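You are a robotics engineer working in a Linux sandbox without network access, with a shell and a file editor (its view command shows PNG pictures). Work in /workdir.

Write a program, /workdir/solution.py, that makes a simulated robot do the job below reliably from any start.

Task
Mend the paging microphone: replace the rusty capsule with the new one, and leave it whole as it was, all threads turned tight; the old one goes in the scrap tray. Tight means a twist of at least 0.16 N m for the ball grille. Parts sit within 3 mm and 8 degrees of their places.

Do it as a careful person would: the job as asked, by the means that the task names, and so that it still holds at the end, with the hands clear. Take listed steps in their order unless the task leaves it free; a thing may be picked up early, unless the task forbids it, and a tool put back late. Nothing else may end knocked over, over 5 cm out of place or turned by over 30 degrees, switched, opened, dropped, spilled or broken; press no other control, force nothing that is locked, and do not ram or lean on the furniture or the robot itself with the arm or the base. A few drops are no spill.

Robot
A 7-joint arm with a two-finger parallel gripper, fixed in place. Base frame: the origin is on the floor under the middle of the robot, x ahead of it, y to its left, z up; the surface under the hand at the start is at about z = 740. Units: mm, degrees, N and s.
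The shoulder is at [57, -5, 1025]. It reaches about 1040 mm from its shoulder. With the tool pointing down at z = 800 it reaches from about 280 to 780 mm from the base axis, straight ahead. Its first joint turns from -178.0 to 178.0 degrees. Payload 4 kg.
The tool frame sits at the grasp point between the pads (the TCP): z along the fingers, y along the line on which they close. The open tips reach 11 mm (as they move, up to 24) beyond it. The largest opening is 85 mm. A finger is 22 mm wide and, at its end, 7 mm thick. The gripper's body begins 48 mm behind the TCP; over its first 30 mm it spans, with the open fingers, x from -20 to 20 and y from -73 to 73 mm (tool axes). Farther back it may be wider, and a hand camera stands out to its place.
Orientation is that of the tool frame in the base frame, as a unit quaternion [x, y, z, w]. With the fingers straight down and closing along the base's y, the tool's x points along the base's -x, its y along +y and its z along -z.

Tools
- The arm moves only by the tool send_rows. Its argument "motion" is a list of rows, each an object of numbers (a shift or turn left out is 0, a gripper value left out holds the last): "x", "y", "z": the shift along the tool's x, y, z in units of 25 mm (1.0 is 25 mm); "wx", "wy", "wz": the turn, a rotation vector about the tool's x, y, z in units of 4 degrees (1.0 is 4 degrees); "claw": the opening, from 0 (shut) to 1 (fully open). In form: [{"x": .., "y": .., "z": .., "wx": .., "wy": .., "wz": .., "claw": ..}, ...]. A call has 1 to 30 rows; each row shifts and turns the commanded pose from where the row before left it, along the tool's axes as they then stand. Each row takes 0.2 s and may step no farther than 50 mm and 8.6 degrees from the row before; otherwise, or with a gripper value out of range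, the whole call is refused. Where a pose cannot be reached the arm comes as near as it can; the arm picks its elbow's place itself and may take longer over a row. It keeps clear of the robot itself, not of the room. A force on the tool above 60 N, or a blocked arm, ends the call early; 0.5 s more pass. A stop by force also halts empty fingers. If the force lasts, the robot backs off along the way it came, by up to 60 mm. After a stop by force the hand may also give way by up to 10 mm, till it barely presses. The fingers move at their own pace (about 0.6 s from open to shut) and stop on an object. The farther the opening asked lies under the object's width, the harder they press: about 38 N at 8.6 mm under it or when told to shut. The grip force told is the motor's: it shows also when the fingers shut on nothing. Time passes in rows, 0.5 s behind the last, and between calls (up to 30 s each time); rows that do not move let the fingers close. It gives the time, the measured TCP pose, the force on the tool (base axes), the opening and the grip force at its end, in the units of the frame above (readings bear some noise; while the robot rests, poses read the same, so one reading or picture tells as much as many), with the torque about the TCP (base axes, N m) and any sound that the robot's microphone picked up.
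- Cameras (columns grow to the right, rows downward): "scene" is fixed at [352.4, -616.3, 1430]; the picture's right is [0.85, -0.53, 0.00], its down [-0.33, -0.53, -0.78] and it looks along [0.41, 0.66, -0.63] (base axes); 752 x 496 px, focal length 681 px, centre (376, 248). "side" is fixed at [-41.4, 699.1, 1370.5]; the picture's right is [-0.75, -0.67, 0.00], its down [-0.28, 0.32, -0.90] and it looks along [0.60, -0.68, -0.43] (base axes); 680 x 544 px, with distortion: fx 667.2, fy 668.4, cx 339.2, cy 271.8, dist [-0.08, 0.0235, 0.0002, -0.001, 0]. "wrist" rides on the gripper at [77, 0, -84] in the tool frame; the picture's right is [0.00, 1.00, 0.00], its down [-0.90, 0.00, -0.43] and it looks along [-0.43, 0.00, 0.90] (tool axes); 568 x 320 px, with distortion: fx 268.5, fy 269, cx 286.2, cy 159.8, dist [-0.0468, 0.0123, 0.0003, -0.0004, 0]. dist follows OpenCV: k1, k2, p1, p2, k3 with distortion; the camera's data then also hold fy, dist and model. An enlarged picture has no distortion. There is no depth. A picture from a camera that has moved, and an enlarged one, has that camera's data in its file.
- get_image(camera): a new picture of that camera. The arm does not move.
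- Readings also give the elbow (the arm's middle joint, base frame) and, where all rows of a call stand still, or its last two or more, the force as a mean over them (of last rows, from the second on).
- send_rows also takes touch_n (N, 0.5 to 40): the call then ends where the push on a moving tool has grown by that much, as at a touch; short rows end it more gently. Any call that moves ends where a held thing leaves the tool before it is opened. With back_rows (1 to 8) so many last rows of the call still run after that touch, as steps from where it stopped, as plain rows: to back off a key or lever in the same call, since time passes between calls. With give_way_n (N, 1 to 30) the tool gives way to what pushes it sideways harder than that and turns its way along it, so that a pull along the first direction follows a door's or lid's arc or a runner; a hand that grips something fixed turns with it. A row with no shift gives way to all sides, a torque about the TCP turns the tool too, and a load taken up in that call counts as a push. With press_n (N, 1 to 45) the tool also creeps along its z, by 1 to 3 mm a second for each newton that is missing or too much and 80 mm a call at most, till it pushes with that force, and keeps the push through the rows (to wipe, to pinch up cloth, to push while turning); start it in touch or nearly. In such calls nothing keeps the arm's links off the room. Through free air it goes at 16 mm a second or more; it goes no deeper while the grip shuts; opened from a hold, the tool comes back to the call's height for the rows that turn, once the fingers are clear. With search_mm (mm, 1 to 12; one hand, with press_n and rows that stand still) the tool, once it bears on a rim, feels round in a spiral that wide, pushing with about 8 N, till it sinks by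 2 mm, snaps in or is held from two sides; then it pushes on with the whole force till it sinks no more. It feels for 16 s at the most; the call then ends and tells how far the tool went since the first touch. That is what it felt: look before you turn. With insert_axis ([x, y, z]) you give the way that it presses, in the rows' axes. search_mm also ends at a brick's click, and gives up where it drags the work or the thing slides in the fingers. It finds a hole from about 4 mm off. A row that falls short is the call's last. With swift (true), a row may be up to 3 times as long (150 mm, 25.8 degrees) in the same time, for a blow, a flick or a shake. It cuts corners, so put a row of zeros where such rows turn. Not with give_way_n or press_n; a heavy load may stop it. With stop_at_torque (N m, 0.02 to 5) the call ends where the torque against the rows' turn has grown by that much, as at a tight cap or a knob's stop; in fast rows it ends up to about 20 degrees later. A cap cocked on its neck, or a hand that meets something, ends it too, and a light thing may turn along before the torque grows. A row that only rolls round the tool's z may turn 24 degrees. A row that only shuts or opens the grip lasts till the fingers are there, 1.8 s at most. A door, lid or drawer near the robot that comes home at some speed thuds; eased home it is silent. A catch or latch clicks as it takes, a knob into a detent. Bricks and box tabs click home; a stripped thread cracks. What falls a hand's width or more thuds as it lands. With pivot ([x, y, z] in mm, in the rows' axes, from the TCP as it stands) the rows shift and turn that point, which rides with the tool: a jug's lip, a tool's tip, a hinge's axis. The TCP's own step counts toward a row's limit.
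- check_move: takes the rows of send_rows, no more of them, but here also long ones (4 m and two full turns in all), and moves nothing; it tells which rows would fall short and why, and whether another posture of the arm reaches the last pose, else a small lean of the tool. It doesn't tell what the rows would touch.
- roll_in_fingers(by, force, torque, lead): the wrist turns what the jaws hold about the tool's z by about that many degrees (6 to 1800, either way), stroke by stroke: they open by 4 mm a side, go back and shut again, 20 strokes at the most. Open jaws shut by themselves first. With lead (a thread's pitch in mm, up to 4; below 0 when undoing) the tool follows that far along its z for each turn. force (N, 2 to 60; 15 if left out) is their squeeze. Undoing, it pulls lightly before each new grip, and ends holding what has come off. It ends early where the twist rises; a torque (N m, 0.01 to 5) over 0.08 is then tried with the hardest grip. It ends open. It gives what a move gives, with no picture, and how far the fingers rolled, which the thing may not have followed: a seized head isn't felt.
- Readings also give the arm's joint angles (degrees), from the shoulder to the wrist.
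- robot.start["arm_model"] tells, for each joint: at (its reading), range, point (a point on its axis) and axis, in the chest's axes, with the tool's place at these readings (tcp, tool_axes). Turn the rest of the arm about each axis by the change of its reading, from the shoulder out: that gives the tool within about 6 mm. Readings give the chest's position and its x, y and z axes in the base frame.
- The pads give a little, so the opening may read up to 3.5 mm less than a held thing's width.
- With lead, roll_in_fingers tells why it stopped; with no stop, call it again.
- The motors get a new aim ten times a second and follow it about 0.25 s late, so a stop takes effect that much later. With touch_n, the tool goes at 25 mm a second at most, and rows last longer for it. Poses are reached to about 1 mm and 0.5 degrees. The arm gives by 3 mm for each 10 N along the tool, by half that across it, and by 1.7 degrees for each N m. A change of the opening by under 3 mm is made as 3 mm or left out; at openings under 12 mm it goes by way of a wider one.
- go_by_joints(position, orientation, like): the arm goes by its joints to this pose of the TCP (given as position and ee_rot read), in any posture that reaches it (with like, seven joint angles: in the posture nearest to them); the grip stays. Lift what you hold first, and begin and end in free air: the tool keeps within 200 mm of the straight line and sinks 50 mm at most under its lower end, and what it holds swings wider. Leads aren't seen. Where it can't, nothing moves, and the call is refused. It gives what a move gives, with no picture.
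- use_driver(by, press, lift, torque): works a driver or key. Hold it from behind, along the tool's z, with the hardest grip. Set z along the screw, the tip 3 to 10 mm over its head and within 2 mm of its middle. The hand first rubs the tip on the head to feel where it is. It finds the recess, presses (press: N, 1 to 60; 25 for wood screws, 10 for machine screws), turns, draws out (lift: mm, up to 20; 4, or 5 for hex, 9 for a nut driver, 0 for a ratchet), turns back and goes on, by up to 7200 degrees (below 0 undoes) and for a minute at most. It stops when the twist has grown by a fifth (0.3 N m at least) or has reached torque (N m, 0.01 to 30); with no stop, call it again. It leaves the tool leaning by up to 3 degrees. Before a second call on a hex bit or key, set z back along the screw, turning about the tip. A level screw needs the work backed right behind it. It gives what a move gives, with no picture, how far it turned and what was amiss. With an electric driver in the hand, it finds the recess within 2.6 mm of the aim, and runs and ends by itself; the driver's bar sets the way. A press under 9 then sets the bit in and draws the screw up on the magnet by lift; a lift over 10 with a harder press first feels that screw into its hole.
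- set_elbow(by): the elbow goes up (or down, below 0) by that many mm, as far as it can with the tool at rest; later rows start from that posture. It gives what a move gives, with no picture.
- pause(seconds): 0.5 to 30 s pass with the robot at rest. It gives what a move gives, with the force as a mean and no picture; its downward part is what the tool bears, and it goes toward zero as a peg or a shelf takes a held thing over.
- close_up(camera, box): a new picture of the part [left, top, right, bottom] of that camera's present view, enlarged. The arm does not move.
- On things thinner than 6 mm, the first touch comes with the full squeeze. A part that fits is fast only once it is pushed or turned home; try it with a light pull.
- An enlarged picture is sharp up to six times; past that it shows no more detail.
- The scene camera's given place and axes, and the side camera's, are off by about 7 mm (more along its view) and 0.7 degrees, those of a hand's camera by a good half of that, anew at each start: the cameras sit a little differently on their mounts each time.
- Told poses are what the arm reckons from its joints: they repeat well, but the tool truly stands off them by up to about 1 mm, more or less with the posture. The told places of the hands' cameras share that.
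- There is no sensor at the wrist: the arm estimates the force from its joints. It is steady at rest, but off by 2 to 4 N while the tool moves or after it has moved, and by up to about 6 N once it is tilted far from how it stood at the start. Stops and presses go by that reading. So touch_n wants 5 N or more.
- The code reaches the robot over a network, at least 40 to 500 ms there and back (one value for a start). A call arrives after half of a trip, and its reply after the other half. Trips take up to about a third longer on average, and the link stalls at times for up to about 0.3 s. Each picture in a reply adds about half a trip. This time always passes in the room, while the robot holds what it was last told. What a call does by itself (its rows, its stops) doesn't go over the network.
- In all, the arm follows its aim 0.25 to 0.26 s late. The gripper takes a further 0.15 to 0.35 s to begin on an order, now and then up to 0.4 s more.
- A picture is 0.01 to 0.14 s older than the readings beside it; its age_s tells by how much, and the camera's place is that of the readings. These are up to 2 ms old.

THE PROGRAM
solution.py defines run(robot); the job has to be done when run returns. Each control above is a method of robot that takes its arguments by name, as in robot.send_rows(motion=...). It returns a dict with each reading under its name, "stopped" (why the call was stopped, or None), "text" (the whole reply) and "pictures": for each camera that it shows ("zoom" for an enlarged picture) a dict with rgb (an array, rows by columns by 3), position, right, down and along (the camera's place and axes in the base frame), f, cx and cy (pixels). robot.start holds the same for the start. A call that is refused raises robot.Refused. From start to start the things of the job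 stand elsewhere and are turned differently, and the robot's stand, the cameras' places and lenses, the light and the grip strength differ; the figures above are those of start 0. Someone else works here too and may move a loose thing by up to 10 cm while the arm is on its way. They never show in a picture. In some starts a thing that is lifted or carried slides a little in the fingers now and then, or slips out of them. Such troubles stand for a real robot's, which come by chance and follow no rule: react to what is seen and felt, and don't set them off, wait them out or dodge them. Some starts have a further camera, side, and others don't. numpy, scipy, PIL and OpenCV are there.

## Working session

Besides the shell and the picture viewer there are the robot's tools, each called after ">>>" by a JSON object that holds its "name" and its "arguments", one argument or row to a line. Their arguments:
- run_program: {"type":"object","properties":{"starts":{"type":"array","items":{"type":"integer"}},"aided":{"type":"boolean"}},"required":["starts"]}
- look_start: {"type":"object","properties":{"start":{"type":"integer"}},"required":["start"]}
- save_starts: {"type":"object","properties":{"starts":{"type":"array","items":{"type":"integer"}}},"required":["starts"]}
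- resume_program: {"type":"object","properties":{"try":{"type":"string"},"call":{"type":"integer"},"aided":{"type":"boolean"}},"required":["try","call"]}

Start 0 reads:
t: 0.0
position: [502.3, 52.9, 1069.6]
ee_rot: [0.0, 1.0, 0.001, 0.0]
force: [0.0, 0.0, 0.0]
ft_torque: [0.0, 0.0, 0.0]
gripper_width: 85.1
finger_force: 0.1
joint angles: [-31.9, 32.2, -67.6, 78.2, 29.6, 88.5, 147.0]
elbow: [242.0, -123.8, 1383.9]
chest position: [-0.1, -0.0, 1024.9]
chest axes: [[1.0, 0.0004, 0.0], [-0.0004, 1.0, 0.0], [0.0, 0.0, 1.0]]
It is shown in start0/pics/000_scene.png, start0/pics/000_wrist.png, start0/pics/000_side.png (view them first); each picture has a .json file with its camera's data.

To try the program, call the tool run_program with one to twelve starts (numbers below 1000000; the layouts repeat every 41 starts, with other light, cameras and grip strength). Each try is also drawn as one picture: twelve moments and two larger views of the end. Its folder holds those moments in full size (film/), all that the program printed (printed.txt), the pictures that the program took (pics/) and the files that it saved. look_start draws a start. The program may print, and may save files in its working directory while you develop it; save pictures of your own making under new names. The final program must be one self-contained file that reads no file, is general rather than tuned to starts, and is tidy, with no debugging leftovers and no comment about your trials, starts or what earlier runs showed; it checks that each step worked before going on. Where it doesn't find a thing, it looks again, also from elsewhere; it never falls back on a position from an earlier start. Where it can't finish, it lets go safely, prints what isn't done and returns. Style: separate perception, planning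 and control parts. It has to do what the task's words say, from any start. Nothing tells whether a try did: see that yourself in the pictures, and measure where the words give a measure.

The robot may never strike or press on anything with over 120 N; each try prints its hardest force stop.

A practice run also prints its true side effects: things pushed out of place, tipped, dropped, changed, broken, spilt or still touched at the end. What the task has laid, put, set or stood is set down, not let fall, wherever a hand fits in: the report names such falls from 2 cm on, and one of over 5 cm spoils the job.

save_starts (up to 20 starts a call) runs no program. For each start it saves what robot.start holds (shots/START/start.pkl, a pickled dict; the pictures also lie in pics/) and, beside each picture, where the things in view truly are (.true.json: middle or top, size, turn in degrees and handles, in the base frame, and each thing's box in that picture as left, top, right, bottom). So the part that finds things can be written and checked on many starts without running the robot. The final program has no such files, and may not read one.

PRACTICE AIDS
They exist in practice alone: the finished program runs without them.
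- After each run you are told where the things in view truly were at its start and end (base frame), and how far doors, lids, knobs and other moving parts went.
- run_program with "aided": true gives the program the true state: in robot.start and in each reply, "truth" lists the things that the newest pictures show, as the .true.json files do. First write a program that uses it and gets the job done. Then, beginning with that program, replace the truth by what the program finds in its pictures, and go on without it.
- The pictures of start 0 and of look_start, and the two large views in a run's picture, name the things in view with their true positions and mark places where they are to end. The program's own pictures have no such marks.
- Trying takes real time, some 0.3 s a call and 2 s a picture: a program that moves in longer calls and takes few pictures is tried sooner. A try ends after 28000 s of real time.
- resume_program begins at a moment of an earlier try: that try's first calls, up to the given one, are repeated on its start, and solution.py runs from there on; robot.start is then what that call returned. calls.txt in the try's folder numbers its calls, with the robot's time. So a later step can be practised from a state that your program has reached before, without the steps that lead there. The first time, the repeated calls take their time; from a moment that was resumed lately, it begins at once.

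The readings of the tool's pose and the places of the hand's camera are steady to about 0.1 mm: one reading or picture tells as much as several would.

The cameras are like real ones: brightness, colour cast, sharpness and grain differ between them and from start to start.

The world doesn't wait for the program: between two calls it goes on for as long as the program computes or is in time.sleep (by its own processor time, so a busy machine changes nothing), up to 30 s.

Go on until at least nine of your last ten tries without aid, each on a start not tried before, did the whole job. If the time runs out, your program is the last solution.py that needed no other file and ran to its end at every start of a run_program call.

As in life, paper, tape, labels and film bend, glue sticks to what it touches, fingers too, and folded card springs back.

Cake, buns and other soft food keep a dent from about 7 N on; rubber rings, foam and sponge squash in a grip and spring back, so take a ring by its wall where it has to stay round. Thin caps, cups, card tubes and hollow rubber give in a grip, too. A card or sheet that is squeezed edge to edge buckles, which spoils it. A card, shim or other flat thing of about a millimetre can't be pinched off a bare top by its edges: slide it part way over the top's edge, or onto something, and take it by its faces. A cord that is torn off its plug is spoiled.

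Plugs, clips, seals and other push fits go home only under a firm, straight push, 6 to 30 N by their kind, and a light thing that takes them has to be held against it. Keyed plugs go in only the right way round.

```bash
cd /workdir; ls -laR . | head -50; cat start0/pics/*.json; nproc; free -g; python3 -V
```

```text
.:
total 16
drwxr-xr-x  4 agent agent 4096 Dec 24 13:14 .
drwxr-xr-x 22 root  root  4096 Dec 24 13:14 ..
drwxr-xr-x  2 agent agent 4096 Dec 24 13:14 pics
drwxr-xr-x  3 agent agent 4096 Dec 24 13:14 start0

./pics:
total 8
drwxr-xr-x 2 agent agent 4096 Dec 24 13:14 .
drwxr-xr-x 4 agent agent 4096 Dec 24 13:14 ..

./start0:
total 12
drwxr-xr-x 3 agent agent 4096 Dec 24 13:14 .
drwxr-xr-x 4 agent agent 4096 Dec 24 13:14 ..
drwxr-xr-x 2 agent agent 4096 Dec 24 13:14 pics

./start0/pics:
total 1276
drwxr-xr-x 2 agent agent   4096 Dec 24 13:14 .
drwxr-xr-x 3 agent agent   4096 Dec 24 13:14 ..
-rw-r--r-- 1 agent agent    196 Jan  1  1970 000_scene.json
-rw-r--r-- 1 agent agent 601111 Jan  1  1970 000_scene.png
-rw-r--r-- 1 agent agent    272 Jan  1  1970 000_side.json
-rw-r--r-- 1 agent agent 473314 Jan  1  1970 000_side.png
-rw-r--r-- 1 agent agent    272 Jan  1  1970 000_wrist.json
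-rw-r--r-- 1 agent agent 206346 Jan  1  1970 000_wrist.png
{"position": [352.4, -616.3, 1430.0], "right": [0.8477, -0.5304, 0.0], "down": [-0.3321, -0.5307, -0.7798], "along": [0.4136, 0.661, -0.6261], "f": 681.4, "cx": 376.0, "cy": 248.0, "age_s": 0.104}{"position": [-41.4, 699.1, 1370.5], "right": [-0.7465, -0.6654, 0.0], "down": [-0.284, 0.3186, -0.9044], "along": [0.6017, -0.6751, -0.4268], "f": 667.2, "cx": 339.2, "cy": 271.8, "fy": 668.4, "dist": [-0.08, 0.0235, 0.0002, -0.001, 0], "model": "radial", "age_s": 0.112}{"position": [424.6, 52.6, 1153.8], "right": [0.0013, 1.0, -0.0005], "down": [0.9026, -0.0009, 0.4303], "along": [0.4303, -0.001, -0.9026], "f": 268.5, "cx": 286.2, "cy": 159.8, "fy": 269.0, "dist": [-0.0468, 0.0123, 0.0003, -0.0004, 0], "model": "radial", "age_s": 0.104}2
               total        used        free      shared  buff/cache   available
Mem:               3           0           3           0           0           3
Swap:              0           0           0
Python 3.13.15
```

View /workdir/start0/pics/000_scene.png

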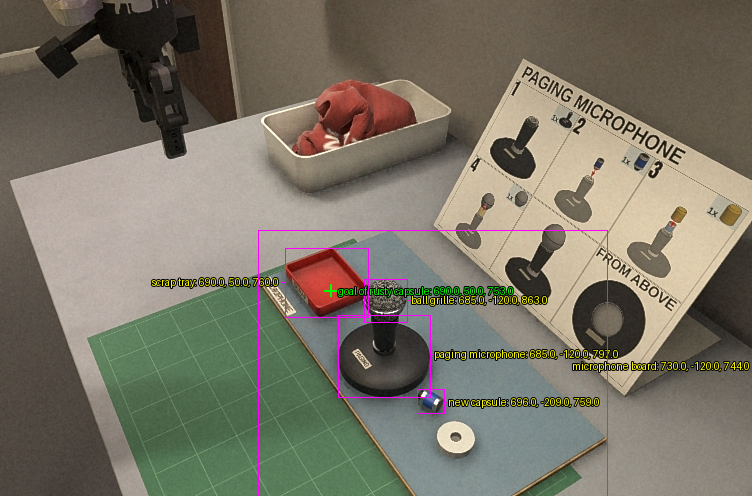

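View /workdir/start0/pics/000_wrist.png

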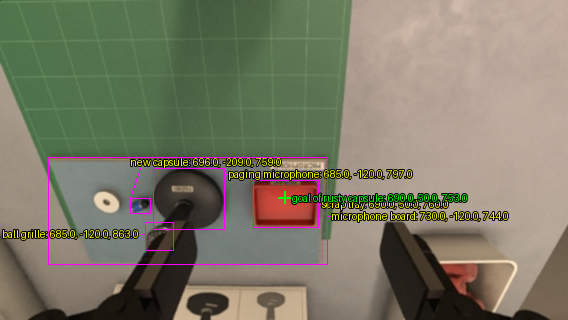

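View /workdir/start0/pics/000_side.png

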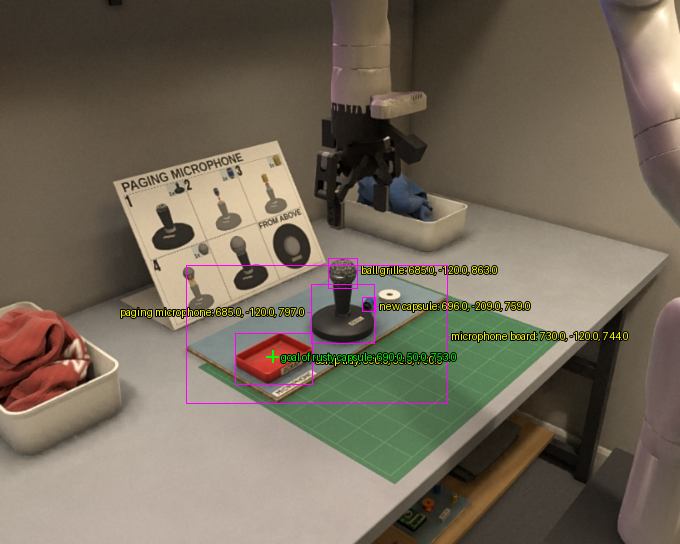

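>>> {"name": "save_starts", "arguments": {
  "starts": [0,1,2,3,4,5,6,7,8,9,10,11,12,13,14,15,16,17,18,19]
}}

```text
shots/0: start.pkl, pics/000_scene.true.json, pics/000_wrist.true.json, pics/000_side.true.json
shots/1: start.pkl, pics/000_scene.true.json, pics/000_wrist.true.json, pics/000_side.true.json
shots/2: start.pkl, pics/000_scene.true.json, pics/000_wrist.true.json, pics/000_side.true.json
shots/3: start.pkl, pics/000_scene.true.json, pics/000_wrist.true.json, pics/000_side.true.json
shots/4: start.pkl, pics/000_scene.true.json, pics/000_wrist.true.json, pics/000_side.true.json
shots/5: start.pkl, pics/000_scene.true.json, pics/000_wrist.true.json, pics/000_side.true.json
shots/6: start.pkl, pics/000_scene.true.json, pics/000_wrist.true.json, pics/000_side.true.json
shots/7: start.pkl, pics/000_scene.true.json, pics/000_wrist.true.json, pics/000_side.true.json
shots/8: start.pkl, pics/000_scene.true.json, pics/000_wrist.true.json, pics/000_side.true.json
shots/9: start.pkl, pics/000_scene.true.json, pics/000_wrist.true.json, pics/000_side.true.json
shots/10: start.pkl, pics/000_scene.true.json, pics/000_wrist.true.json, pics/000_side.true.json
shots/11: start.pkl, pics/000_scene.true.json, pics/000_wrist.true.json, pics/000_side.true.json
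shots/12: start.pkl, pics/000_scene.true.json, pics/000_wrist.true.json, pics/000_side.true.json
shots/13: start.pkl, pics/000_scene.true.json, pics/000_wrist.true.json, pics/000_side.true.json
shots/14: start.pkl, pics/000_scene.true.json, pics/000_wrist.true.json, pics/000_side.true.json
shots/15: start.pkl, pics/000_scene.true.json, pics/000_wrist.true.json, pics/000_side.true.json
shots/16: start.pkl, pics/000_scene.true.json, pics/000_wrist.true.json, pics/000_side.true.json
shots/17: start.pkl, pics/000_scene.true.json, pics/000_wrist.true.json, pics/000_side.true.json
shots/18: start.pkl, pics/000_scene.true.json, pics/000_wrist.true.json, pics/000_side.true.json
shots/19: start.pkl, pics/000_scene.true.json, pics/000_wrist.true.json, pics/000_side.true.json
```

```bash
cd /workdir; ls -R shots | head -40; cat shots/0/pics/*.true.json; python3 -c "
import pickle
d=pickle.load(open('shots/0/start.pkl','rb'))
for k,v in d.items():
    if k!='pictures': print(k,':',v)
for k,v in d['pictures'].items(): print(k,{a:b for a,b in v.items() if a!='rgb'})
"
```

```text
shots:
0
1
10
11
12
13
14
15
16
17
18
19
2
3
4
5
6
7
8
9

shots/0:
pics
start.pkl

shots/0/pics:
000_scene.json
000_scene.png
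000_scene.true.json
000_side.json
000_side.png
000_side.true.json
000_wrist.json
000_wrist.png
000_wrist.true.json

shots/1:
pics
start.pkl
{"time_s": 0.0, "things": [{"name": "new capsule", "centre": [696.0, -209.0, 759.0], "size": [20.0, 20.0, 31.0], "yaw": 106.0, "tilt": 90, "foot_top_z": [749.0, 769.0], "box": [417, 389, 444, 413]}, {"name": "ball grille", "centre": [685.0, -120.0, 863.0], "size": [52.0, 52.0, 48.0], "yaw": -90.0, "tilt": 0, "foot_top_z": [839.0, 888.0], "box": [364, 279, 407, 322]}, {"name": "scrap tray", "top": [690.0, 50.0, 753.0], "size": [104.0, 79.0], "yaw": -90.0}, {"name": "scrap tray", "centre": [690.0, 50.0, 760.0], "size": [110.0, 85.0, 22.0], "yaw": -90.0, "tilt": 0, "foot_top_z": [749.0, 771.0], "box": [285, 248, 368, 317]}, {"name": "paging microphone", "centre": [685.0, -120.0, 797.0], "size": [120.0, 120.0, 97.0], "yaw": -90.0, "tilt": 0, "foot_top_z": [749.0, 846.0], "box": [338, 315, 430, 397]}, {"name": "microphone board", "centre": [730.0, -120.0, 744.0], "size": [480.0, 240.0, 9.0], "yaw": -90.0, "tilt": 0, "foot_top_z": [740.0, 749.0], "box": [258, 230, 607, 496]}]}{"time_s": 0.0, "things": [{"name": "new capsule", "centre": [696.0, -209.0, 759.0], "size": [20.0, 20.0, 31.0], "yaw": 106.0, "tilt": 90, "foot_top_z": [749.0, 769.0], "box": [362, 297, 375, 311]}, {"name": "ball grille", "centre": [685.0, -120.0, 863.0], "size": [52.0, 52.0, 48.0], "yaw": -90.0, "tilt": 0, "foot_top_z": [839.0, 888.0], "box": [328, 258, 357, 288]}, {"name": "scrap tray", "top": [690.0, 50.0, 753.0], "size": [104.0, 79.0], "yaw": -90.0}, {"name": "scrap tray", "centre": [690.0, 50.0, 760.0], "size": [110.0, 85.0, 22.0], "yaw": -90.0, "tilt": 0, "foot_top_z": [749.0, 771.0], "box": [235, 333, 312, 384]}, {"name": "paging microphone", "centre": [685.0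, -120.0, 797.0], "size": [120.0, 120.0, 97.0], "yaw": -90.0, "tilt": 0, "foot_top_z": [749.0, 846.0], "box": [311, 284, 374, 343]}, {"name": "microphone board", "centre": [730.0, -120.0, 744.0], "size": [480.0, 240.0, 9.0], "yaw": -90.0, "tilt": 0, "foot_top_z": [740.0, 749.0], "box": [186, 265, 447, 403]}]}{"time_s": 0.0, "things": [{"name": "new capsule", "centre": [696.0, -209.0, 759.0], "size": [20.0, 20.0, 31.0], "yaw": 106.0, "tilt": 90, "foot_top_z": [749.0, 769.0], "box": [130, 198, 150, 213]}, {"name": "ball grille", "centre": [685.0, -120.0, 863.0], "size": [52.0, 52.0, 48.0], "yaw": -90.0, "tilt": 0, "foot_top_z": [839.0, 888.0], "box": [145, 222, 173, 250]}, {"name": "scrap tray", "top": [690.0, 50.0, 753.0], "size": [104.0, 79.0], "yaw": -90.0}, {"name": "scrap tray", "centre": [690.0, 50.0, 760.0], "size": [110.0, 85.0, 22.0], "yaw": -90.0, "tilt": 0, "foot_top_z": [749.0, 771.0], "box": [253, 180, 318, 227]}, {"name": "paging microphone", "centre": [685.0, -120.0, 797.0], "size": [120.0, 120.0, 97.0], "yaw": -90.0, "tilt": 0, "foot_top_z": [749.0, 846.0], "box": [153, 168, 224, 229]}, {"name": "microphone board", "centre": [730.0, -120.0, 744.0], "size": [480.0, 240.0, 9.0], "yaw": -90.0, "tilt": 0, "foot_top_z": [740.0, 749.0], "box": [48, 157, 327, 264]}]}stopped : None
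text : t: 0.0
position: [502.3, 52.9, 1069.6]
ee_rot: [0.0, 1.0, 0.001, 0.0]
force: [0.0, 0.0, 0.0]
ft_torque: [0.0, 0.0, 0.0]
gripper_width: 85.1
finger_force: 0.1
joint angles: [-31.9, 32.2, -67.6, 78.2, 29.6, 88.5, 147.0]
elbow: [242.0, -123.8, 1383.9]
chest position: [-0.1, -0.0, 1024.9]
chest axes: [[1.0, 0.0004, 0.0], [-0.0004, 1.0, 0.0], [0.0, 0.0, 1.0]]
t : 0.0
position : [502.3, 52.9, 1069.6]
ee_rot : [0.0, 1.0, 0.001, 0.0]
force : [0.0, 0.0, 0.0]
ft_torque : [0.0, 0.0, 0.0]
gripper_width : 85.1
finger_force : 0.1
joint angles : [-31.9, 32.2, -67.6, 78.2, 29.6, 88.5, 147.0]
elbow : [242.0, -123.8, 1383.9]
chest position : [-0.1, -0.0, 1024.9]
chest axes : [[1.0, 0.0004, 0.0], [-0.0004, 1.0, 0.0], [0.0, 0.0, 1.0]]
arm_model : {'at': [-31.85, 32.25, -67.62, 78.15, 29.55, 88.49, 146.98], 'range': [[-175.0, 175.0], [-126.0, 126.0], [-175.0, 175.0], [2.0, 145.0], [-175.0, 175.0], [-117.0, 117.0], [-175.0, 175.0]], 'point': [[60.0, 0.0, -128.4], [57.2, -4.6, 0.0], [149.1, -69.2, 177.9], [241.5, -123.8, 359.0], [413.3, -5.6, 356.9], [502.0, 52.3, 354.3], [502.1, 52.6, 186.8]], 'axis': [[0.0, 0.0, 1.0], [0.5277, 0.8494, 0.0], [-0.4532, 0.2816, -0.8458], [-0.4634, 0.7361, 0.4934], [-0.8383, -0.5446, 0.0251], [-0.5448, 0.8386, 0.0004], [-0.0008, -0.001, 1.0]], 'slides': [False, False, False, False, False, False, False], 'tcp': [502.2, 52.7, 44.8], 'tool_axes': [[-1.0, 0.0003, -0.0008], [0.0003, 1.0, 0.001], [0.0008, 0.001, -1.0]]}
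scene {'position': array([ 352.4, -616.3, 1430. ]), 'right': array([ 0.8477, -0.5304,  0.    ]), 'down': array([-0.3321, -0.5307, -0.7798]), 'along': array([ 0.4136,  0.661 , -0.6261]), 'f': 681.4, 'cx': 376.0, 'cy': 248.0, 'age_s': 0.104}
wrist {'position': array([ 424.6,   52.6, 1153.8]), 'right': array([ 1.3e-03,  1.0e+00, -5.0e-04]), 'down': array([ 9.026e-01, -9.000e-04,  4.303e-01]), 'along': array([ 0.4303, -0.001 , -0.9026]), 'f': 268.5, 'cx': 286.2, 'cy': 159.8, 'fy': 269.0, 'dist': array([-0.0468,  0.0123,  0.0003, -0.0004,  0.    ]), 'model': 'radial', 'age_s': 0.104}
side {'position': array([ -41.4,  699.1, 1370.5]), 'right': array([-0.7465, -0.6654,  0.    ]), 'down': array([-0.284 ,  0.3186, -0.9044]), 'along': array([ 0.6017, -0.6751, -0.4268]), 'f': 667.2, 'cx': 339.2, 'cy': 271.8, 'fy': 668.4, 'dist': array([-0.08  ,  0.0235,  0.0002, -0.001 ,  0.    ]), 'model': 'radial', 'age_s': 0.112}
```

>>> {"name": "save_starts", "arguments": {
  "starts": [20,21,22,23,24,25,26,27,28,29,30,31,32,33,34,35,36,37,38,39]
}}

```text
shots/20: start.pkl, pics/000_scene.true.json, pics/000_wrist.true.json, pics/000_side.true.json
shots/21: start.pkl, pics/000_scene.true.json, pics/000_wrist.true.json, pics/000_side.true.json
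shots/22: start.pkl, pics/000_scene.true.json, pics/000_wrist.true.json, pics/000_side.true.json
shots/23: start.pkl, pics/000_scene.true.json, pics/000_wrist.true.json, pics/000_side.true.json
shots/24: start.pkl, pics/000_scene.true.json, pics/000_wrist.true.json, pics/000_side.true.json
shots/25: start.pkl, pics/000_scene.true.json, pics/000_wrist.true.json, pics/000_side.true.json
shots/26: start.pkl, pics/000_scene.true.json, pics/000_wrist.true.json, pics/000_side.true.json
shots/27: start.pkl, pics/000_scene.true.json, pics/000_wrist.true.json, pics/000_side.true.json
shots/28: start.pkl, pics/000_scene.true.json, pics/000_wrist.true.json, pics/000_side.true.json
shots/29: start.pkl, pics/000_scene.true.json, pics/000_wrist.true.json, pics/000_side.true.json
shots/30: start.pkl, pics/000_scene.true.json, pics/000_wrist.true.json, pics/000_side.true.json
shots/31: start.pkl, pics/000_scene.true.json, pics/000_wrist.true.json, pics/000_side.true.json
shots/32: start.pkl, pics/000_scene.true.json, pics/000_wrist.true.json, pics/000_side.true.json
shots/33: start.pkl, pics/000_scene.true.json, pics/000_wrist.true.json, pics/000_side.true.json
shots/34: start.pkl, pics/000_scene.true.json, pics/000_wrist.true.json, pics/000_side.true.json
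shots/35: start.pkl, pics/000_scene.true.json, pics/000_wrist.true.json, pics/000_side.true.json
shots/36: start.pkl, pics/000_scene.true.json, pics/000_wrist.true.json, pics/000_side.true.json
shots/37: start.pkl, pics/000_scene.true.json, pics/000_wrist.true.json, pics/000_side.true.json
shots/38: start.pkl, pics/000_scene.true.json, pics/000_wrist.true.json, pics/000_side.true.json
shots/39: start.pkl, pics/000_scene.true.json, pics/000_wrist.true.json, pics/000_side.true.json
```

```bash
cd /workdir; mkdir -p dev; cat > dev/summ.py <<'E'
import pickle, json, glob, os, numpy as np, cv2
for s in sorted(int(x) for x in os.listdir('shots')):
    d=pickle.load(open(f'shots/{s}/start.pkl','rb'))
    T={}
    for f in glob.glob(f'shots/{s}/pics/*.true.json'):
        for t in json.load(open(f))['things']:
            if 'centre' in t: T[t['name']]=t
    print(s, d['position'], d['ee_rot'], list(d['pictures']), np.round(d['pictures']['scene']['position']), d['joint angles'])
    for n,t in sorted(T.items()): print('     ',n,t['centre'],t['size'],t['yaw'],t['tilt'],t['foot_top_z'])
E
python3 dev/summ.py
```

```text
0 [502.3, 52.9, 1069.6] [0.0, 1.0, 0.001, 0.0] ['scene', 'wrist', 'side'] [ 352. -616. 1430.] [-31.9, 32.2, -67.6, 78.2, 29.6, 88.5, 147.0]
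      ball grille [685.0, -120.0, 863.0] [52.0, 52.0, 48.0] -90.0 0 [839.0, 888.0]
      microphone board [730.0, -120.0, 744.0] [480.0, 240.0, 9.0] -90.0 0 [740.0, 749.0]
      new capsule [696.0, -209.0, 759.0] [20.0, 20.0, 31.0] 106.0 90 [749.0, 769.0]
      paging microphone [685.0, -120.0, 797.0] [120.0, 120.0, 97.0] -90.0 0 [749.0, 846.0]
      scrap tray [690.0, 50.0, 760.0] [110.0, 85.0, 22.0] -90.0 0 [749.0, 771.0]
1 [416.5, 207.4, 1116.3] [0.0, 1.0, 0.001, 0.0] ['scene', 'wrist', 'side'] [ 129. -438. 1495.] [11.3, 15.3, -25.7, 77.4, 6.5, 88.8, 143.6]
      ball grille [585.0, -70.0, 863.0] [52.0, 52.0, 48.0] -90.0 0 [839.0, 888.0]
      new capsule [586.0, 16.0, 759.0] [20.0, 20.0, 31.0] -128.0 90 [749.0, 769.0]
      scrap tray [590.0, 100.0, 760.0] [110.0, 85.0, 22.0] -90.0 0 [749.0, 771.0]
2 [490.6, 142.0, 1046.9] [0.0, 1.0, -0.002, 0.0] ['scene', 'wrist', 'side'] [ -24. -724. 1731.] [-11.7, 27.3, -48.0, 80.1, 20.3, 81.6, 143.9]
      ball grille [635.0, -220.0, 863.0] [52.0, 52.0, 48.0] -90.0 0 [839.0, 888.0]
      new capsule [649.0, -335.0, 759.0] [20.0, 20.0, 31.0] 12.0 90 [749.0, 769.0]
      scrap tray [640.0, -50.0, 760.0] [110.0, 85.0, 22.0] -90.0 0 [749.0, 771.0]
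3 [369.6, -272.5, 1140.3] [-0.001, 1.0, 0.001, 0.0] ['scene', 'wrist', 'side'] [ 194.  391. 1343.] [-26.1, 13.7, 21.3, 74.1, -5.0, 93.2, -133.4]
      ball grille [685.0, -170.0, 863.0] [52.0, 52.0, 48.0] -90.0 0 [839.0, 888.0]
      new capsule [690.0, -320.0, 769.0] [20.0, 20.0, 31.0] -90.0 0 [753.0, 784.0]
4 [415.1, -198.3, 1111.2] [0.001, 1.0, 0.0, 0.001] ['scene', 'wrist', 'side'] [  40.  406. 1702.] [-5.8, 13.2, 31.3, 80.9, -6.9, 87.7, -143.5]
      ball grille [685.0, -220.0, 863.0] [52.0, 52.0, 48.0] -90.0 0 [839.0, 888.0]
      new capsule [690.0, -291.0, 759.0] [20.0, 20.0, 31.0] -96.0 90 [747.0, 771.0]
      paging microphone [685.0, -220.0, 797.0] [120.0, 120.0, 97.0] -90.0 0 [749.0, 846.0]
5 [459.2, 18.4, 1103.5] [-0.001, 1.0, 0.0, -0.001] ['scene', 'wrist', 'side'] [ 343. -586. 1462.] [-41.9, 23.6, -67.6, 81.0, 21.7, 89.7, 156.0]
      ball grille [685.0, -120.0, 863.0] [52.0, 52.0, 48.0] -90.0 0 [839.0, 888.0]
      new capsule [690.0, -270.0, 769.0] [20.0, 20.0, 31.0] -90.0 0 [753.0, 784.0]
      paging microphone [685.0, -120.0, 797.0] [120.0, 120.0, 97.0] -90.0 0 [749.0, 846.0]
      scrap tray [690.0, 50.0, 760.0] [110.0, 85.0, 22.0] -90.0 0 [749.0, 771.0]
6 [268.2, -264.3, 1128.7] [0.0, 1.0, 0.0, -0.001] ['scene', 'wrist', 'side'] [ 386. -601. 1606.] [-49.7, 3.0, 2.5, 88.3, -0.1, 88.9, -127.9]
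      ball grille [585.0, -170.0, 863.0] [52.0, 52.0, 48.0] -90.0 0 [839.0, 888.0]
      new capsule [590.0, -320.0, 769.0] [20.0, 20.0, 31.0] -90.0 0 [753.0, 784.0]
7 [425.1, -175.5, 1071.7] [0.0, 1.0, 0.0, 0.0] ['scene', 'wrist', 'side'] [ 135.  381. 1333.] [3.6, 14.5, 38.7, 87.7, -9.1, 81.0, -144.3]
      ball grille [585.0, -120.0, 863.0] [52.0, 52.0, 48.0] -90.0 0 [839.0, 888.0]
      capsule holder [590.0, -270.0, 754.0] [44.0, 44.0, 11.0] -90.0 0 [749.0, 760.0]
      microphone board [630.0, -120.0, 744.0] [480.0, 240.0, 9.0] -90.0 0 [740.0, 749.0]
      new capsule [613.0, -342.0, 759.0] [20.0, 20.0, 31.0] 94.0 90 [749.0, 769.0]
      paging microphone [585.0, -120.0, 797.0] [120.0, 120.0, 97.0] -90.0 0 [749.0, 846.0]
      scrap tray [590.0, 50.0, 760.0] [110.0, 85.0, 22.0] -90.0 0 [749.0, 771.0]
8 [453.4, -76.6, 1134.7] [0.0, 1.0, 0.0, 0.0] ['scene', 'wrist', 'side'] [ 332. -566. 1518.] [15.9, 12.7, 35.9, 77.7, -7.4, 91.9, -160.9]
      ball grille [685.0, -170.0, 863.0] [52.0, 52.0, 48.0] -90.0 0 [839.0, 888.0]
      new capsule [690.0, -320.0, 769.0] [20.0, 20.0, 31.0] -90.0 0 [753.0, 784.0]
      paging microphone [685.0, -170.0, 797.0] [120.0, 120.0, 97.0] -90.0 0 [749.0, 846.0]
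9 [382.4, 194.9, 1090.4] [0.0, 1.0, 0.0, 0.0] ['scene', 'wrist', 'side'] [ 348. -616. 1571.] [-1.7, 12.4, -41.0, 87.5, 8.2, 83.1, 140.4]
      ball grille [535.0, -170.0, 863.0] [52.0, 52.0, 48.0] -90.0 0 [839.0, 888.0]
      new capsule [540.0, -320.0, 769.0] [20.0, 20.0, 31.0] -90.0 0 [753.0, 784.0]
      scrap tray [540.0, 0.0, 760.0] [110.0, 85.0, 22.0] -90.0 0 [749.0, 771.0]
10 [339.9, -316.2, 1117.7] [0.0, 1.0, 0.0, 0.002] ['scene', 'wrist', 'side'] [ 361.  194. 1545.] [-32.6, 15.0, 22.4, 76.7, -5.8, 89.4, -125.6]
      ball grille [635.0, -270.0, 863.0] [52.0, 52.0, 48.0] -90.0 0 [839.0, 888.0]
      new capsule [632.0, -496.0, 759.0] [20.0, 20.0, 31.0] 34.0 90 [749.0, 769.0]
11 [396.6, -232.7, 1129.6] [0.0, 1.0, 0.0, 0.001] ['scene', 'wrist', 'side'] [ 349. -505. 1587.] [-14.3, 13.4, 27.7, 77.0, -6.2, 91.1, -138.8]
      ball grille [685.0, -220.0, 863.0] [52.0, 52.0, 48.0] -90.0 0 [839.0, 888.0]
      new capsule [703.0, -318.0, 759.0] [20.0, 20.0, 31.0] 54.0 90 [749.0, 769.0]
12 [522.7, 149.1, 1088.6] [0.0, 1.0, 0.0, 0.0] ['scene', 'wrist', 'side'] [ 290. -419. 1559.] [-7.1, 30.4, -45.9, 66.7, 21.3, 91.0, 145.8]
      ball grille [635.0, -120.0, 863.0] [52.0, 52.0, 48.0] -90.0 0 [839.0, 888.0]
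      new capsule [650.0, -306.0, 759.0] [20.0, 20.0, 31.0] 52.0 90 [749.0, 769.0]
      paging microphone [635.0, -120.0, 797.0] [120.0, 120.0, 97.0] -90.0 0 [749.0, 846.0]
      scrap tray [640.0, 50.0, 760.0] [110.0, 85.0, 22.0] -90.0 0 [749.0, 771.0]
13 [456.5, -58.5, 1111.3] [0.0, 1.0, 0.0, 0.0] ['scene', 'wrist', 'side'] [ 305. -722. 1412.] [19.7, 12.8, 37.0, 81.9, -7.7, 87.7, -163.1]
      ball grille [685.0, -220.0, 863.0] [52.0, 52.0, 48.0] -90.0 0 [839.0, 888.0]
      new capsule [688.0, -416.0, 759.0] [20.0, 20.0, 31.0] -134.0 90 [749.0, 769.0]
      paging microphone [685.0, -220.0, 797.0] [120.0, 120.0, 97.0] -90.0 0 [749.0, 846.0]
      scrap tray [690.0, -50.0, 760.0] [110.0, 85.0, 22.0] -90.0 0 [749.0, 771.0]
14 [357.2, 117.9, 1135.6] [0.0, 1.0, 0.0, 0.0] ['scene', 'wrist', 'side'] [ 346. -560. 1597.] [126.0, -24.3, 73.7, 90.9, 23.4, 95.8, 128.8]
      ball grille [585.0, -170.0, 863.0] [52.0, 52.0, 48.0] -90.0 0 [839.0, 888.0]
      new capsule [601.0, -281.0, 759.0] [20.0, 20.0, 31.0] 68.0 90 [749.0, 769.0]
15 [437.4, 142.7, 1127.2] [0.0, 1.0, 0.001, 0.001] ['scene', 'wrist', 'side'] [ 137. -746. 1750.] [-12.6, 17.4, -47.1, 76.6, 12.6, 91.2, 147.1]
      ball grille [635.0, -70.0, 863.0] [52.0, 52.0, 48.0] -90.0 0 [839.0, 888.0]
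      new capsule [652.0, -306.0, 759.0] [20.0, 20.0, 31.0] 161.0 90 [747.0, 771.0]
      scrap tray [640.0, 100.0, 760.0] [110.0, 85.0, 22.0] -90.0 0 [749.0, 771.0]
16 [250.1, -358.9, 1085.3] [0.0, 1.0, -0.001, 0.0] ['scene', 'wrist', 'side'] [ 381.  344. 1647.] [-61.0, 12.9, 1.7, 84.4, -0.4, 82.6, -117.3]
      ball grille [685.0, -120.0, 863.0] [52.0, 52.0, 48.0] -90.0 0 [839.0, 888.0]
      new capsule [701.0, -327.0, 759.0] [20.0, 20.0, 31.0] 145.0 90 [749.0, 769.0]
17 [255.9, -388.7, 1051.8] [0.001, 1.0, -0.001, 0.0] ['scene', 'wrist', 'side'] [  97.  607. 1664.] [-62.7, 17.6, 1.0, 84.3, -0.3, 78.1, -116.4]
      ball grille [535.0, -170.0, 863.0] [52.0, 52.0, 48.0] -90.0 0 [839.0, 888.0]
      capsule holder [540.0, -320.0, 754.0] [44.0, 44.0, 11.0] -90.0 0 [749.0, 760.0]
      new capsule [535.0, -380.0, 759.0] [20.0, 20.0, 31.0] 119.0 90 [749.0, 769.0]
18 [458.2, 43.2, 1100.1] [0.0, 1.0, -0.002, 0.001] ['scene', 'wrist', 'side'] [ 188. -774. 1884.] [-38.0, 23.4, -66.9, 81.6, 21.6, 88.9, 152.5]
      ball grille [585.0, -270.0, 863.0] [52.0, 52.0, 48.0] -90.0 0 [839.0, 888.0]
      new capsule [590.0, -420.0, 769.0] [20.0, 20.0, 31.0] -90.0 0 [753.0, 784.0]
      scrap tray [590.0, -100.0, 760.0] [110.0, 85.0, 22.0] -90.0 0 [749.0, 771.0]
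19 [486.6, -241.5, 1073.3] [0.0, 1.0, 0.0, 0.0] ['scene', 'wrist', 'side'] [ 374.  430. 1475.] [-9.2, 26.7, 34.9, 70.4, -14.9, 87.3, -138.1]
      ball grille [635.0, -120.0, 863.0] [52.0, 52.0, 48.0] -90.0 0 [839.0, 888.0]
      capsule holder [640.0, -270.0, 754.0] [44.0, 44.0, 11.0] -90.0 0 [749.0, 760.0]
      microphone board [680.0, -120.0, 744.0] [480.0, 240.0, 9.0] -90.0 0 [740.0, 749.0]
      new capsule [643.0, -213.0, 759.0] [20.0, 20.0, 31.0] 20.0 90 [749.0, 769.0]
      paging microphone [635.0, -120.0, 797.0] [120.0, 120.0, 97.0] -90.0 0 [749.0, 846.0]
20 [315.2, -334.8, 1041.2] [0.0, 1.0, 0.0, 0.0] ['scene', 'wrist', 'side'] [ 180.  687. 1751.] [-52.1, 16.0, 1.2, 88.4, -0.3, 75.5, -126.8]
      ball grille [735.0, -70.0, 863.0] [52.0, 52.0, 48.0] -90.0 0 [839.0, 888.0]
      new capsule [735.0, -155.0, 759.0] [20.0, 20.0, 31.0] 66.0 90 [749.0, 769.0]
21 [207.9, -415.5, 1056.6] [-0.001, 1.0, 0.0, 0.0] ['scene', 'wrist', 'side'] [ 392.  464. 1445.] [-68.7, 18.2, 2.7, 82.5, -0.9, 79.3, -108.5]
      ball grille [635.0, -220.0, 863.0] [52.0, 52.0, 48.0] -90.0 0 [839.0, 888.0]
      new capsule [631.0, -422.0, 759.0] [20.0, 20.0, 31.0] 89.0 90 [749.0, 769.0]
22 [364.8, 93.6, 1140.0] [0.001, 1.0, 0.0, 0.0] ['scene', 'wrist', 'side'] [ 362.  452. 1469.] [118.8, -21.3, 75.0, 90.2, 20.6, 95.1, 137.0]
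      ball grille [585.0, -170.0, 863.0] [52.0, 52.0, 48.0] -90.0 0 [839.0, 888.0]
      new capsule [590.0, -320.0, 769.0] [20.0, 20.0, 31.0] -90.0 0 [753.0, 784.0]
23 [460.1, 1.4, 1108.6] [-0.001, 1.0, -0.001, 0.0] ['scene', 'wrist', 'side'] [ 145.  885. 1505.] [54.2, 33.5, 96.2, 83.2, -33.7, 99.1, -142.6]
      ball grille [535.0, -70.0, 863.0] [52.0, 52.0, 48.0] -90.0 0 [839.0, 888.0]
      capsule holder [540.0, -220.0, 754.0] [44.0, 44.0, 11.0] -90.0 0 [749.0, 760.0]
      microphone board [580.0, -70.0, 744.0] [480.0, 240.0, 9.0] -90.0 0 [740.0, 749.0]
      new capsule [540.0, -220.0, 769.0] [20.0, 20.0, 31.0] -90.0 0 [753.0, 784.0]
      paging microphone [535.0, -70.0, 797.0] [120.0, 120.0, 97.0] -90.0 0 [749.0, 846.0]
      scrap tray [540.0, 100.0, 760.0] [110.0, 85.0, 22.0] -90.0 0 [749.0, 771.0]
24 [459.0, -88.1, 1119.9] [0.0, 1.0, 0.0, 0.0] ['scene', 'wrist', 'side'] [ 242.  309. 1361.] [10.4, 13.5, 30.8, 78.9, -6.8, 89.4, -160.2]
      ball grille [585.0, -270.0, 863.0] [52.0, 52.0, 48.0] -90.0 0 [839.0, 888.0]
      new capsule [598.0, -452.0, 759.0] [20.0, 20.0, 31.0] -79.0 90 [748.0, 770.0]
      paging microphone [585.0, -270.0, 797.0] [120.0, 120.0, 97.0] -90.0 0 [749.0, 846.0]
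      scrap tray [590.0, -100.0, 760.0] [110.0, 85.0, 22.0] -90.0 0 [749.0, 771.0]
25 [460.3, 83.5, 1098.2] [0.0, 1.0, 0.0, 0.001] ['scene', 'wrist', 'side'] [ 419. -682. 1515.] [-35.1, 34.4, -85.0, 80.2, 34.4, 95.2, 134.7]
      ball grille [635.0, -170.0, 863.0] [52.0, 52.0, 48.0] -90.0 0 [839.0, 888.0]
      new capsule [650.0, -358.0, 759.0] [20.0, 20.0, 31.0] -116.0 90 [745.0, 773.0]
      scrap tray [640.0, 0.0, 760.0] [110.0, 85.0, 22.0] -90.0 0 [749.0, 771.0]
26 [372.1, 54.7, 1136.7] [-0.001, 1.0, 0.0, -0.001] ['scene', 'wrist', 'side'] [  95.  827. 1518.] [-58.3, 25.1, -100.8, 88.0, 24.7, 96.4, 139.4]
      ball grille [585.0, -120.0, 863.0] [52.0, 52.0, 48.0] -90.0 0 [839.0, 888.0]
      new capsule [495.0, -123.0, 752.0] [20.0, 20.0, 31.0] 167.0 64 [735.0, 770.0]
      scrap tray [590.0, 50.0, 760.0] [110.0, 85.0, 22.0] -90.0 0 [749.0, 771.0]
27 [421.4, 185.1, 1109.0] [-0.001, 1.0, 0.001, 0.003] ['scene', 'wrist', 'side'] [ 536.  567. 1467.] [-1.7, 16.2, -39.4, 79.7, 10.3, 87.4, 143.0]
      ball grille [685.0, -120.0, 863.0] [52.0, 52.0, 48.0] -90.0 0 [839.0, 888.0]
      new capsule [682.0, -317.0, 759.0] [20.0, 20.0, 31.0] 33.0 90 [749.0, 769.0]
28 [437.7, -274.3, 1093.3] [-0.001, 1.0, 0.0, -0.001] ['scene', 'wrist', 'side'] [ 366. -566. 1473.] [-19.2, 22.1, 26.9, 71.8, -9.7, 88.4, -135.3]
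      ball grille [685.0, -70.0, 863.0] [52.0, 52.0, 48.0] -90.0 0 [839.0, 888.0]
      capsule holder [690.0, -220.0, 754.0] [44.0, 44.0, 11.0] -90.0 0 [749.0, 760.0]
      new capsule [744.0, -293.0, 759.0] [20.0, 20.0, 31.0] -81.0 90 [749.0, 769.0]
29 [457.7, 42.6, 1042.5] [0.0, 1.0, 0.0, 0.0] ['scene', 'wrist', 'side'] [ -72. -679. 1498.] [-40.2, 27.9, -70.8, 90.4, 26.6, 80.8, 147.2]
      ball grille [685.0, -120.0, 863.0] [52.0, 52.0, 48.0] -90.0 0 [839.0, 888.0]
      microphone board [730.0, -120.0, 744.0] [480.0, 240.0, 9.0] -90.0 0 [740.0, 749.0]
      new capsule [698.0, -218.0, 759.0] [20.0, 20.0, 31.0] -92.0 90 [749.0, 769.0]
      paging microphone [685.0, -120.0, 797.0] [120.0, 120.0, 97.0] -90.0 0 [749.0, 846.0]
      scrap tray [690.0, 50.0, 760.0] [110.0, 85.0, 22.0] -90.0 0 [749.0, 771.0]
30 [459.9, 15.4, 1050.0] [0.0, 1.0, 0.001, 0.001] ['scene', 'wrist', 'side'] [ 167. -824. 1778.] [128.5, -42.1, 83.4, 92.5, 41.8, 92.5, 135.0]
      ball grille [535.0, -170.0, 863.0] [52.0, 52.0, 48.0] -90.0 0 [839.0, 888.0]
      microphone board [580.0, -170.0, 744.0] [480.0, 240.0, 9.0] -90.0 0 [740.0, 749.0]
      new capsule [536.0, -260.0, 759.0] [20.0, 20.0, 31.0] -87.0 90 [749.0, 769.0]
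      paging microphone [535.0, -170.0, 797.0] [120.0, 120.0, 97.0] -90.0 0 [749.0, 846.0]
      scrap tray [540.0, 0.0, 760.0] [110.0, 85.0, 22.0] -90.0 0 [749.0, 771.0]
31 [424.0, 26.4, 1088.8] [0.0, 1.0, -0.001, 0.002] ['scene', 'wrist', 'side'] [ 482.  480. 1324.] [121.5, -29.4, 85.3, 92.5, 29.5, 90.1, 143.3]
      ball grille [685.0, -220.0, 863.0] [52.0, 52.0, 48.0] -90.0 0 [839.0, 888.0]
      new capsule [695.0, -408.0, 759.0] [20.0, 20.0, 31.0] 85.0 90 [749.0, 769.0]
      scrap tray [690.0, -50.0, 760.0] [110.0, 85.0, 22.0] -90.0 0 [749.0, 771.0]
32 [440.1, -17.2, 1069.0] [0.0, 1.0, 0.0, 0.001] ['scene', 'wrist', 'side'] [ 299. -739. 1437.] [-130.2, -37.7, -81.7, 89.9, -37.4, 95.1, -133.3]
      ball grille [535.0, -220.0, 863.0] [52.0, 52.0, 48.0] -90.0 0 [839.0, 888.0]
      microphone board [580.0, -220.0, 744.0] [480.0, 240.0, 9.0] -90.0 0 [740.0, 749.0]
      new capsule [539.0, -314.0, 759.0] [20.0, 20.0, 31.0] -75.0 90 [749.0, 769.0]
      paging microphone [535.0, -220.0, 797.0] [120.0, 120.0, 97.0] -90.0 0 [749.0, 846.0]
      scrap tray [540.0, -50.0, 760.0] [110.0, 85.0, 22.0] -90.0 0 [749.0, 771.0]
33 [219.3, -305.9, 1124.8] [0.0, 1.0, 0.0, 0.001] ['scene', 'wrist', 'side'] [ 156. -787. 1497.] [-61.7, 4.1, 1.2, 87.8, -0.2, 88.1, -117.0]
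      ball grille [685.0, -220.0, 863.0] [52.0, 52.0, 48.0] -90.0 0 [839.0, 888.0]
      new capsule [686.0, -470.0, 755.0] [20.0, 20.0, 31.0] -91.0 116 [739.0, 772.0]
34 [331.3, -339.6, 1058.7] [-0.001, 1.0, 0.0, -0.001] ['scene', 'wrist', 'side'] [ 215. -849. 1763.] [-50.2, 17.4, 1.9, 83.3, -0.5, 79.4, -127.9]
      ball grille [585.0, -170.0, 863.0] [52.0, 52.0, 48.0] -90.0 0 [839.0, 888.0]
      capsule holder [590.0, -320.0, 754.0] [44.0, 44.0, 11.0] -90.0 0 [749.0, 760.0]
      new capsule [597.0, -357.0, 759.0] [20.0, 20.0, 31.0] 87.0 90 [749.0, 769.0]
      paging microphone [585.0, -170.0, 797.0] [120.0, 120.0, 97.0] -90.0 0 [749.0, 846.0]
35 [453.6, 78.9, 1046.9] [-0.001, 1.0, 0.0, 0.0] ['scene', 'wrist', 'side'] [ 126. -718. 1781.] [-34.2, 26.9, -68.9, 89.6, 25.3, 81.0, 143.4]
      ball grille [685.0, -170.0, 863.0] [52.0, 52.0, 48.0] -90.0 0 [839.0, 888.0]
      new capsule [686.0, -395.0, 759.0] [20.0, 20.0, 31.0] 106.0 90 [749.0, 769.0]
      paging microphone [685.0, -170.0, 797.0] [120.0, 120.0, 97.0] -90.0 0 [749.0, 846.0]
      scrap tray [690.0, 0.0, 760.0] [110.0, 85.0, 22.0] -90.0 0 [749.0, 771.0]
36 [501.5, -206.3, 1045.9] [0.0, 1.0, 0.0, 0.0] ['scene', 'wrist', 'side'] [  42. -845. 1806.] [-3.5, 26.9, 35.9, 75.4, -15.5, 82.5, -141.6]
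      ball grille [585.0, -270.0, 863.0] [52.0, 52.0, 48.0] -90.0 0 [839.0, 888.0]
      capsule holder [590.0, -420.0, 754.0] [44.0, 44.0, 11.0] -90.0 0 [749.0, 760.0]
      microphone board [630.0, -270.0, 744.0] [480.0, 240.0, 9.0] -90.0 0 [740.0, 749.0]
      new capsule [609.0, -525.0, 750.0] [20.0, 20.0, 31.0] -78.0 90 [738.0, 762.0]
      paging microphone [585.0, -270.0, 797.0] [120.0, 120.0, 97.0] -90.0 0 [749.0, 846.0]
      scrap tray [590.0, -100.0, 760.0] [110.0, 85.0, 22.0] -90.0 0 [749.0, 771.0]
37 [521.2, 153.7, 1088.8] [-0.001, 1.0, 0.0, 0.0] ['scene', 'wrist', 'side'] [ 344. -533. 1488.] [-6.6, 30.4, -46.0, 66.7, 21.3, 91.1, 145.2]
      ball grille [635.0, -120.0, 863.0] [52.0, 52.0, 48.0] -90.0 0 [839.0, 888.0]
      new capsule [654.0, -221.0, 759.0] [20.0, 20.0, 31.0] -83.0 90 [749.0, 769.0]
      paging microphone [635.0, -120.0, 797.0] [120.0, 120.0, 97.0] -90.0 0 [749.0, 846.0]
      scrap tray [640.0, 50.0, 760.0] [110.0, 85.0, 22.0] -90.0 0 [749.0, 771.0]
38 [450.5, 92.0, 1074.7] [0.0, 1.0, 0.0, 0.0] ['scene', 'wrist', 'side'] [ 261. -483. 1583.] [-34.0, 28.4, -75.0, 85.4, 27.4, 86.9, 139.4]
      ball grille [635.0, -220.0, 863.0] [52.0, 52.0, 48.0] -90.0 0 [839.0, 888.0]
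      new capsule [649.0, -418.0, 759.0] [20.0, 20.0, 31.0] 45.0 90 [749.0, 769.0]
      scrap tray [640.0, -50.0, 760.0] [110.0, 85.0, 22.0] -90.0 0 [749.0, 771.0]
39 [388.4, 246.0, 1119.8] [0.0, 1.0, 0.0, 0.0] ['scene', 'wrist', 'side'] [ 251. -702. 1383.] [28.6, 13.6, -10.7, 77.5, 2.5, 89.1, 140.9]
      ball grille [585.0, -120.0, 863.0] [52.0, 52.0, 48.0] -90.0 0 [839.0, 888.0]
      new capsule [587.0, -350.0, 759.0] [20.0, 20.0, 31.0] -169.0 90 [749.0, 769.0]
```

```bash
cd /workdir; cat > solution.py <<'E'
import numpy as np, cv2
def run(robot):
    def save(name, r, cam='zoom'):
        cv2.imwrite(name+'.png', r['pictures'][cam]['rgb'][:,:,::-1])
        print(name, r['text'], {k:v for k,v in r['pictures'][cam].items() if k!='rgb'}, r['pictures'][cam]['rgb'].shape)
    save('card', robot.close_up(camera='scene', box=[430,50,752,400]))
    save('card1', robot.close_up(camera='scene', box=[470,70,600,200]))
    save('card2', robot.close_up(camera='scene', box=[540,110,670,240]))
    save('card3', robot.close_up(camera='scene', box=[620,160,750,290]))
    save('card4', robot.close_up(camera='scene', box=[440,150,570,280]))
    save('mic', robot.close_up(camera='scene', box=[320,270,450,400]))
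    save('cap', robot.close_up(camera='scene', box=[400,375,490,465]))
    save('scard', robot.close_up(camera='side', box=[110,130,330,330]))
E
```

```text
(no output)
```

>>> {"name": "run_program", "arguments": {
  "starts": [0]
}}

```text
start 0: the program ran to its end; ended at 2 s after 8 calls; force stops 0; side effects: none; picture: runs/003_start0/film.png
truly, at the start (base frame, mm): new capsule middle [696.0, -209.0, 759.0], turned 106.0 degrees; ball grille middle [685.0, -120.0, 863.0], turned -90.0 degrees; scrap tray top [690.0, 50.0, 753.0], turned -90.0 degrees; scrap tray middle [690.0, 50.0, 760.0], turned -90.0 degrees; paging microphone middle [685.0, -120.0, 797.0], turned -90.0 degrees; microphone board middle [730.0, -120.0, 744.0], turned -90.0 degrees
truly, at the end (base frame, mm): new capsule middle [696.0, -209.0, 759.0], turned 106.0 degrees; ball grille middle [685.0, -120.0, 863.0], turned -90.0 degrees; scrap tray top [690.0, 50.0, 753.0], turned -90.0 degrees; scrap tray middle [690.0, 50.0, 760.0], turned -90.0 degrees; paging microphone middle [685.0, -120.0, 797.0], turned -90.0 degrees; microphone board middle [730.0, -120.0, 744.0], turned -90.0 degrees
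card 1.42 times; it has an f, cx and cy of its own {'position': array([ 352.4, -616.3, 1430. ]), 'right': array([ 0.8477, -0.5304,  0.    ]), 'down': array([-0.3321, -0.5307, -0.7798]), 'along': array([ 0.4136,  0.661 , -0.6261]), 'f': 965.6, 'cx': 219.2, 'cy': 280.6, 'age_s': 0.123} (496, 752, 3)
card1 3.82 times; it has an f, cx and cy of its own {'position': array([ 352.4, -616.3, 1430. ]), 'right': array([ 0.8477, -0.5304,  0.    ]), 'down': array([-0.3321, -0.5307, -0.7798]), 'along': array([ 0.4136,  0.661 , -0.6261]), 'f': 2599.7, 'cx': -230.6, 'cy': 679.1, 'age_s': 0.099} (496, 752, 3)
card2 3.82 times; it has an f, cx and cy of its own {'position': array([ 352.4, -616.3, 1430. ]), 'right': array([ 0.8477, -0.5304,  0.    ]), 'down': array([-0.3321, -0.5307, -0.7798]), 'along': array([ 0.4136,  0.661 , -0.6261]), 'f': 2599.7, 'cx': -497.7, 'cy': 526.5, 'age_s': 0.112} (496, 752, 3)
card3 3.82 times; it has an f, cx and cy of its own {'position': array([ 352.4, -616.3, 1430. ]), 'right': array([ 0.8477, -0.5304,  0.    ]), 'down': array([-0.3321, -0.5307, -0.7798]), 'along': array([ 0.4136,  0.661 , -0.6261]), 'f': 2599.7, 'cx': -682.6, 'cy': 335.8, 'age_s': 0.125} (496, 752, 3)
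card4 3.82 times; it has an f, cx and cy of its own {'position': array([ 352.4, -616.3, 1430. ]), 'right': array([ 0.8477, -0.5304,  0.    ]), 'down': array([-0.3321, -0.5307, -0.7798]), 'along': array([ 0.4136,  0.661 , -0.6261]), 'f': 2599.7, 'cx': -116.2, 'cy': 373.9, 'age_s': 0.114} (496, 752, 3)
mic 3.82 times; it has an f, cx and cy of its own {'position': array([ 352.4, -616.3, 1430. ]), 'right': array([ 0.8477, -0.5304,  0.    ]), 'down': array([-0.3321, -0.5307, -0.7798]), 'along': array([ 0.4136,  0.661 , -0.6261]), 'f': 2599.7, 'cx': 341.7, 'cy': -83.9, 'age_s': 0.103} (496, 752, 3)
cap 5.51 times; it has an f, cx and cy of its own {'position': array([ 352.4, -616.3, 1430. ]), 'right': array([ 0.8477, -0.5304,  0.    ]), 'down': array([-0.3321, -0.5307, -0.7798]), 'along': array([ 0.4136,  0.661 , -0.6261]), 'f': 3755.1, 'cx': -4.3, 'cy': -699.9, 'age_s': 0.102} (496, 752, 3)
scard 2.70 times; it has an f, cx and cy of its own {'position': array([ -41.4,  699.1, 1370.5]), 'right': array([-0.7465, -0.6654,  0.    ]), 'down': array([-0.284 ,  0.3186, -0.9044]), 'along': array([ 0.6017, -0.6751, -0.4268]), 'f': 1802.0, 'cx': 665.5, 'cy': 387.0, 'age_s': 0.113} (545, 680, 3)
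```

```bash
cd /workdir; ls -R runs/003_start0; cat runs/003_start0/calls.txt; cd runs/003_start0; python3 -c "
import cv2,numpy as np
ims=[cv2.imread(n+'.png') for n in ['card1','card2','card3','card4']]
cv2.imwrite('/workdir/dev/m.png',np.vstack([np.hstack(ims[:2]),np.hstack(ims[2:])]))
ims=[cv2.imread(n+'.png') for n in ['mic','cap']]
cv2.imwrite('/workdir/dev/m2.png',np.hstack(ims[:2]))
"
```

```text
runs/003_start0:
calls.txt
cap.png
card.png
card1.png
card2.png
card3.png
card4.png
film
film.png
mic.png
pics
printed.txt
scard.png
solution.py

runs/003_start0/film:
00_0s.png
01_0s.png
02_0s.png
03_0s.png
04_0s.png
05_0s.png
06_2s.png
07_2s.png
08_2s.png
09_2s.png
10_2s.png
11_2s.png

runs/003_start0/pics:
000_scene.json
000_scene.png
000_side.json
000_side.png
000_wrist.json
000_wrist.png
001_zoom.json
001_zoom.png
002_zoom.json
002_zoom.png
003_zoom.json
003_zoom.png
004_zoom.json
004_zoom.png
005_zoom.json
005_zoom.png
006_zoom.json
006_zoom.png
007_zoom.json
007_zoom.png
008_zoom.json
008_zoom.png
1 0.1 s close_up
2 0.4 s close_up
3 0.7 s close_up
4 1.0 s close_up
5 1.3 s close_up
6 1.6 s close_up
7 1.9 s close_up
8 2.1 s close_up
```

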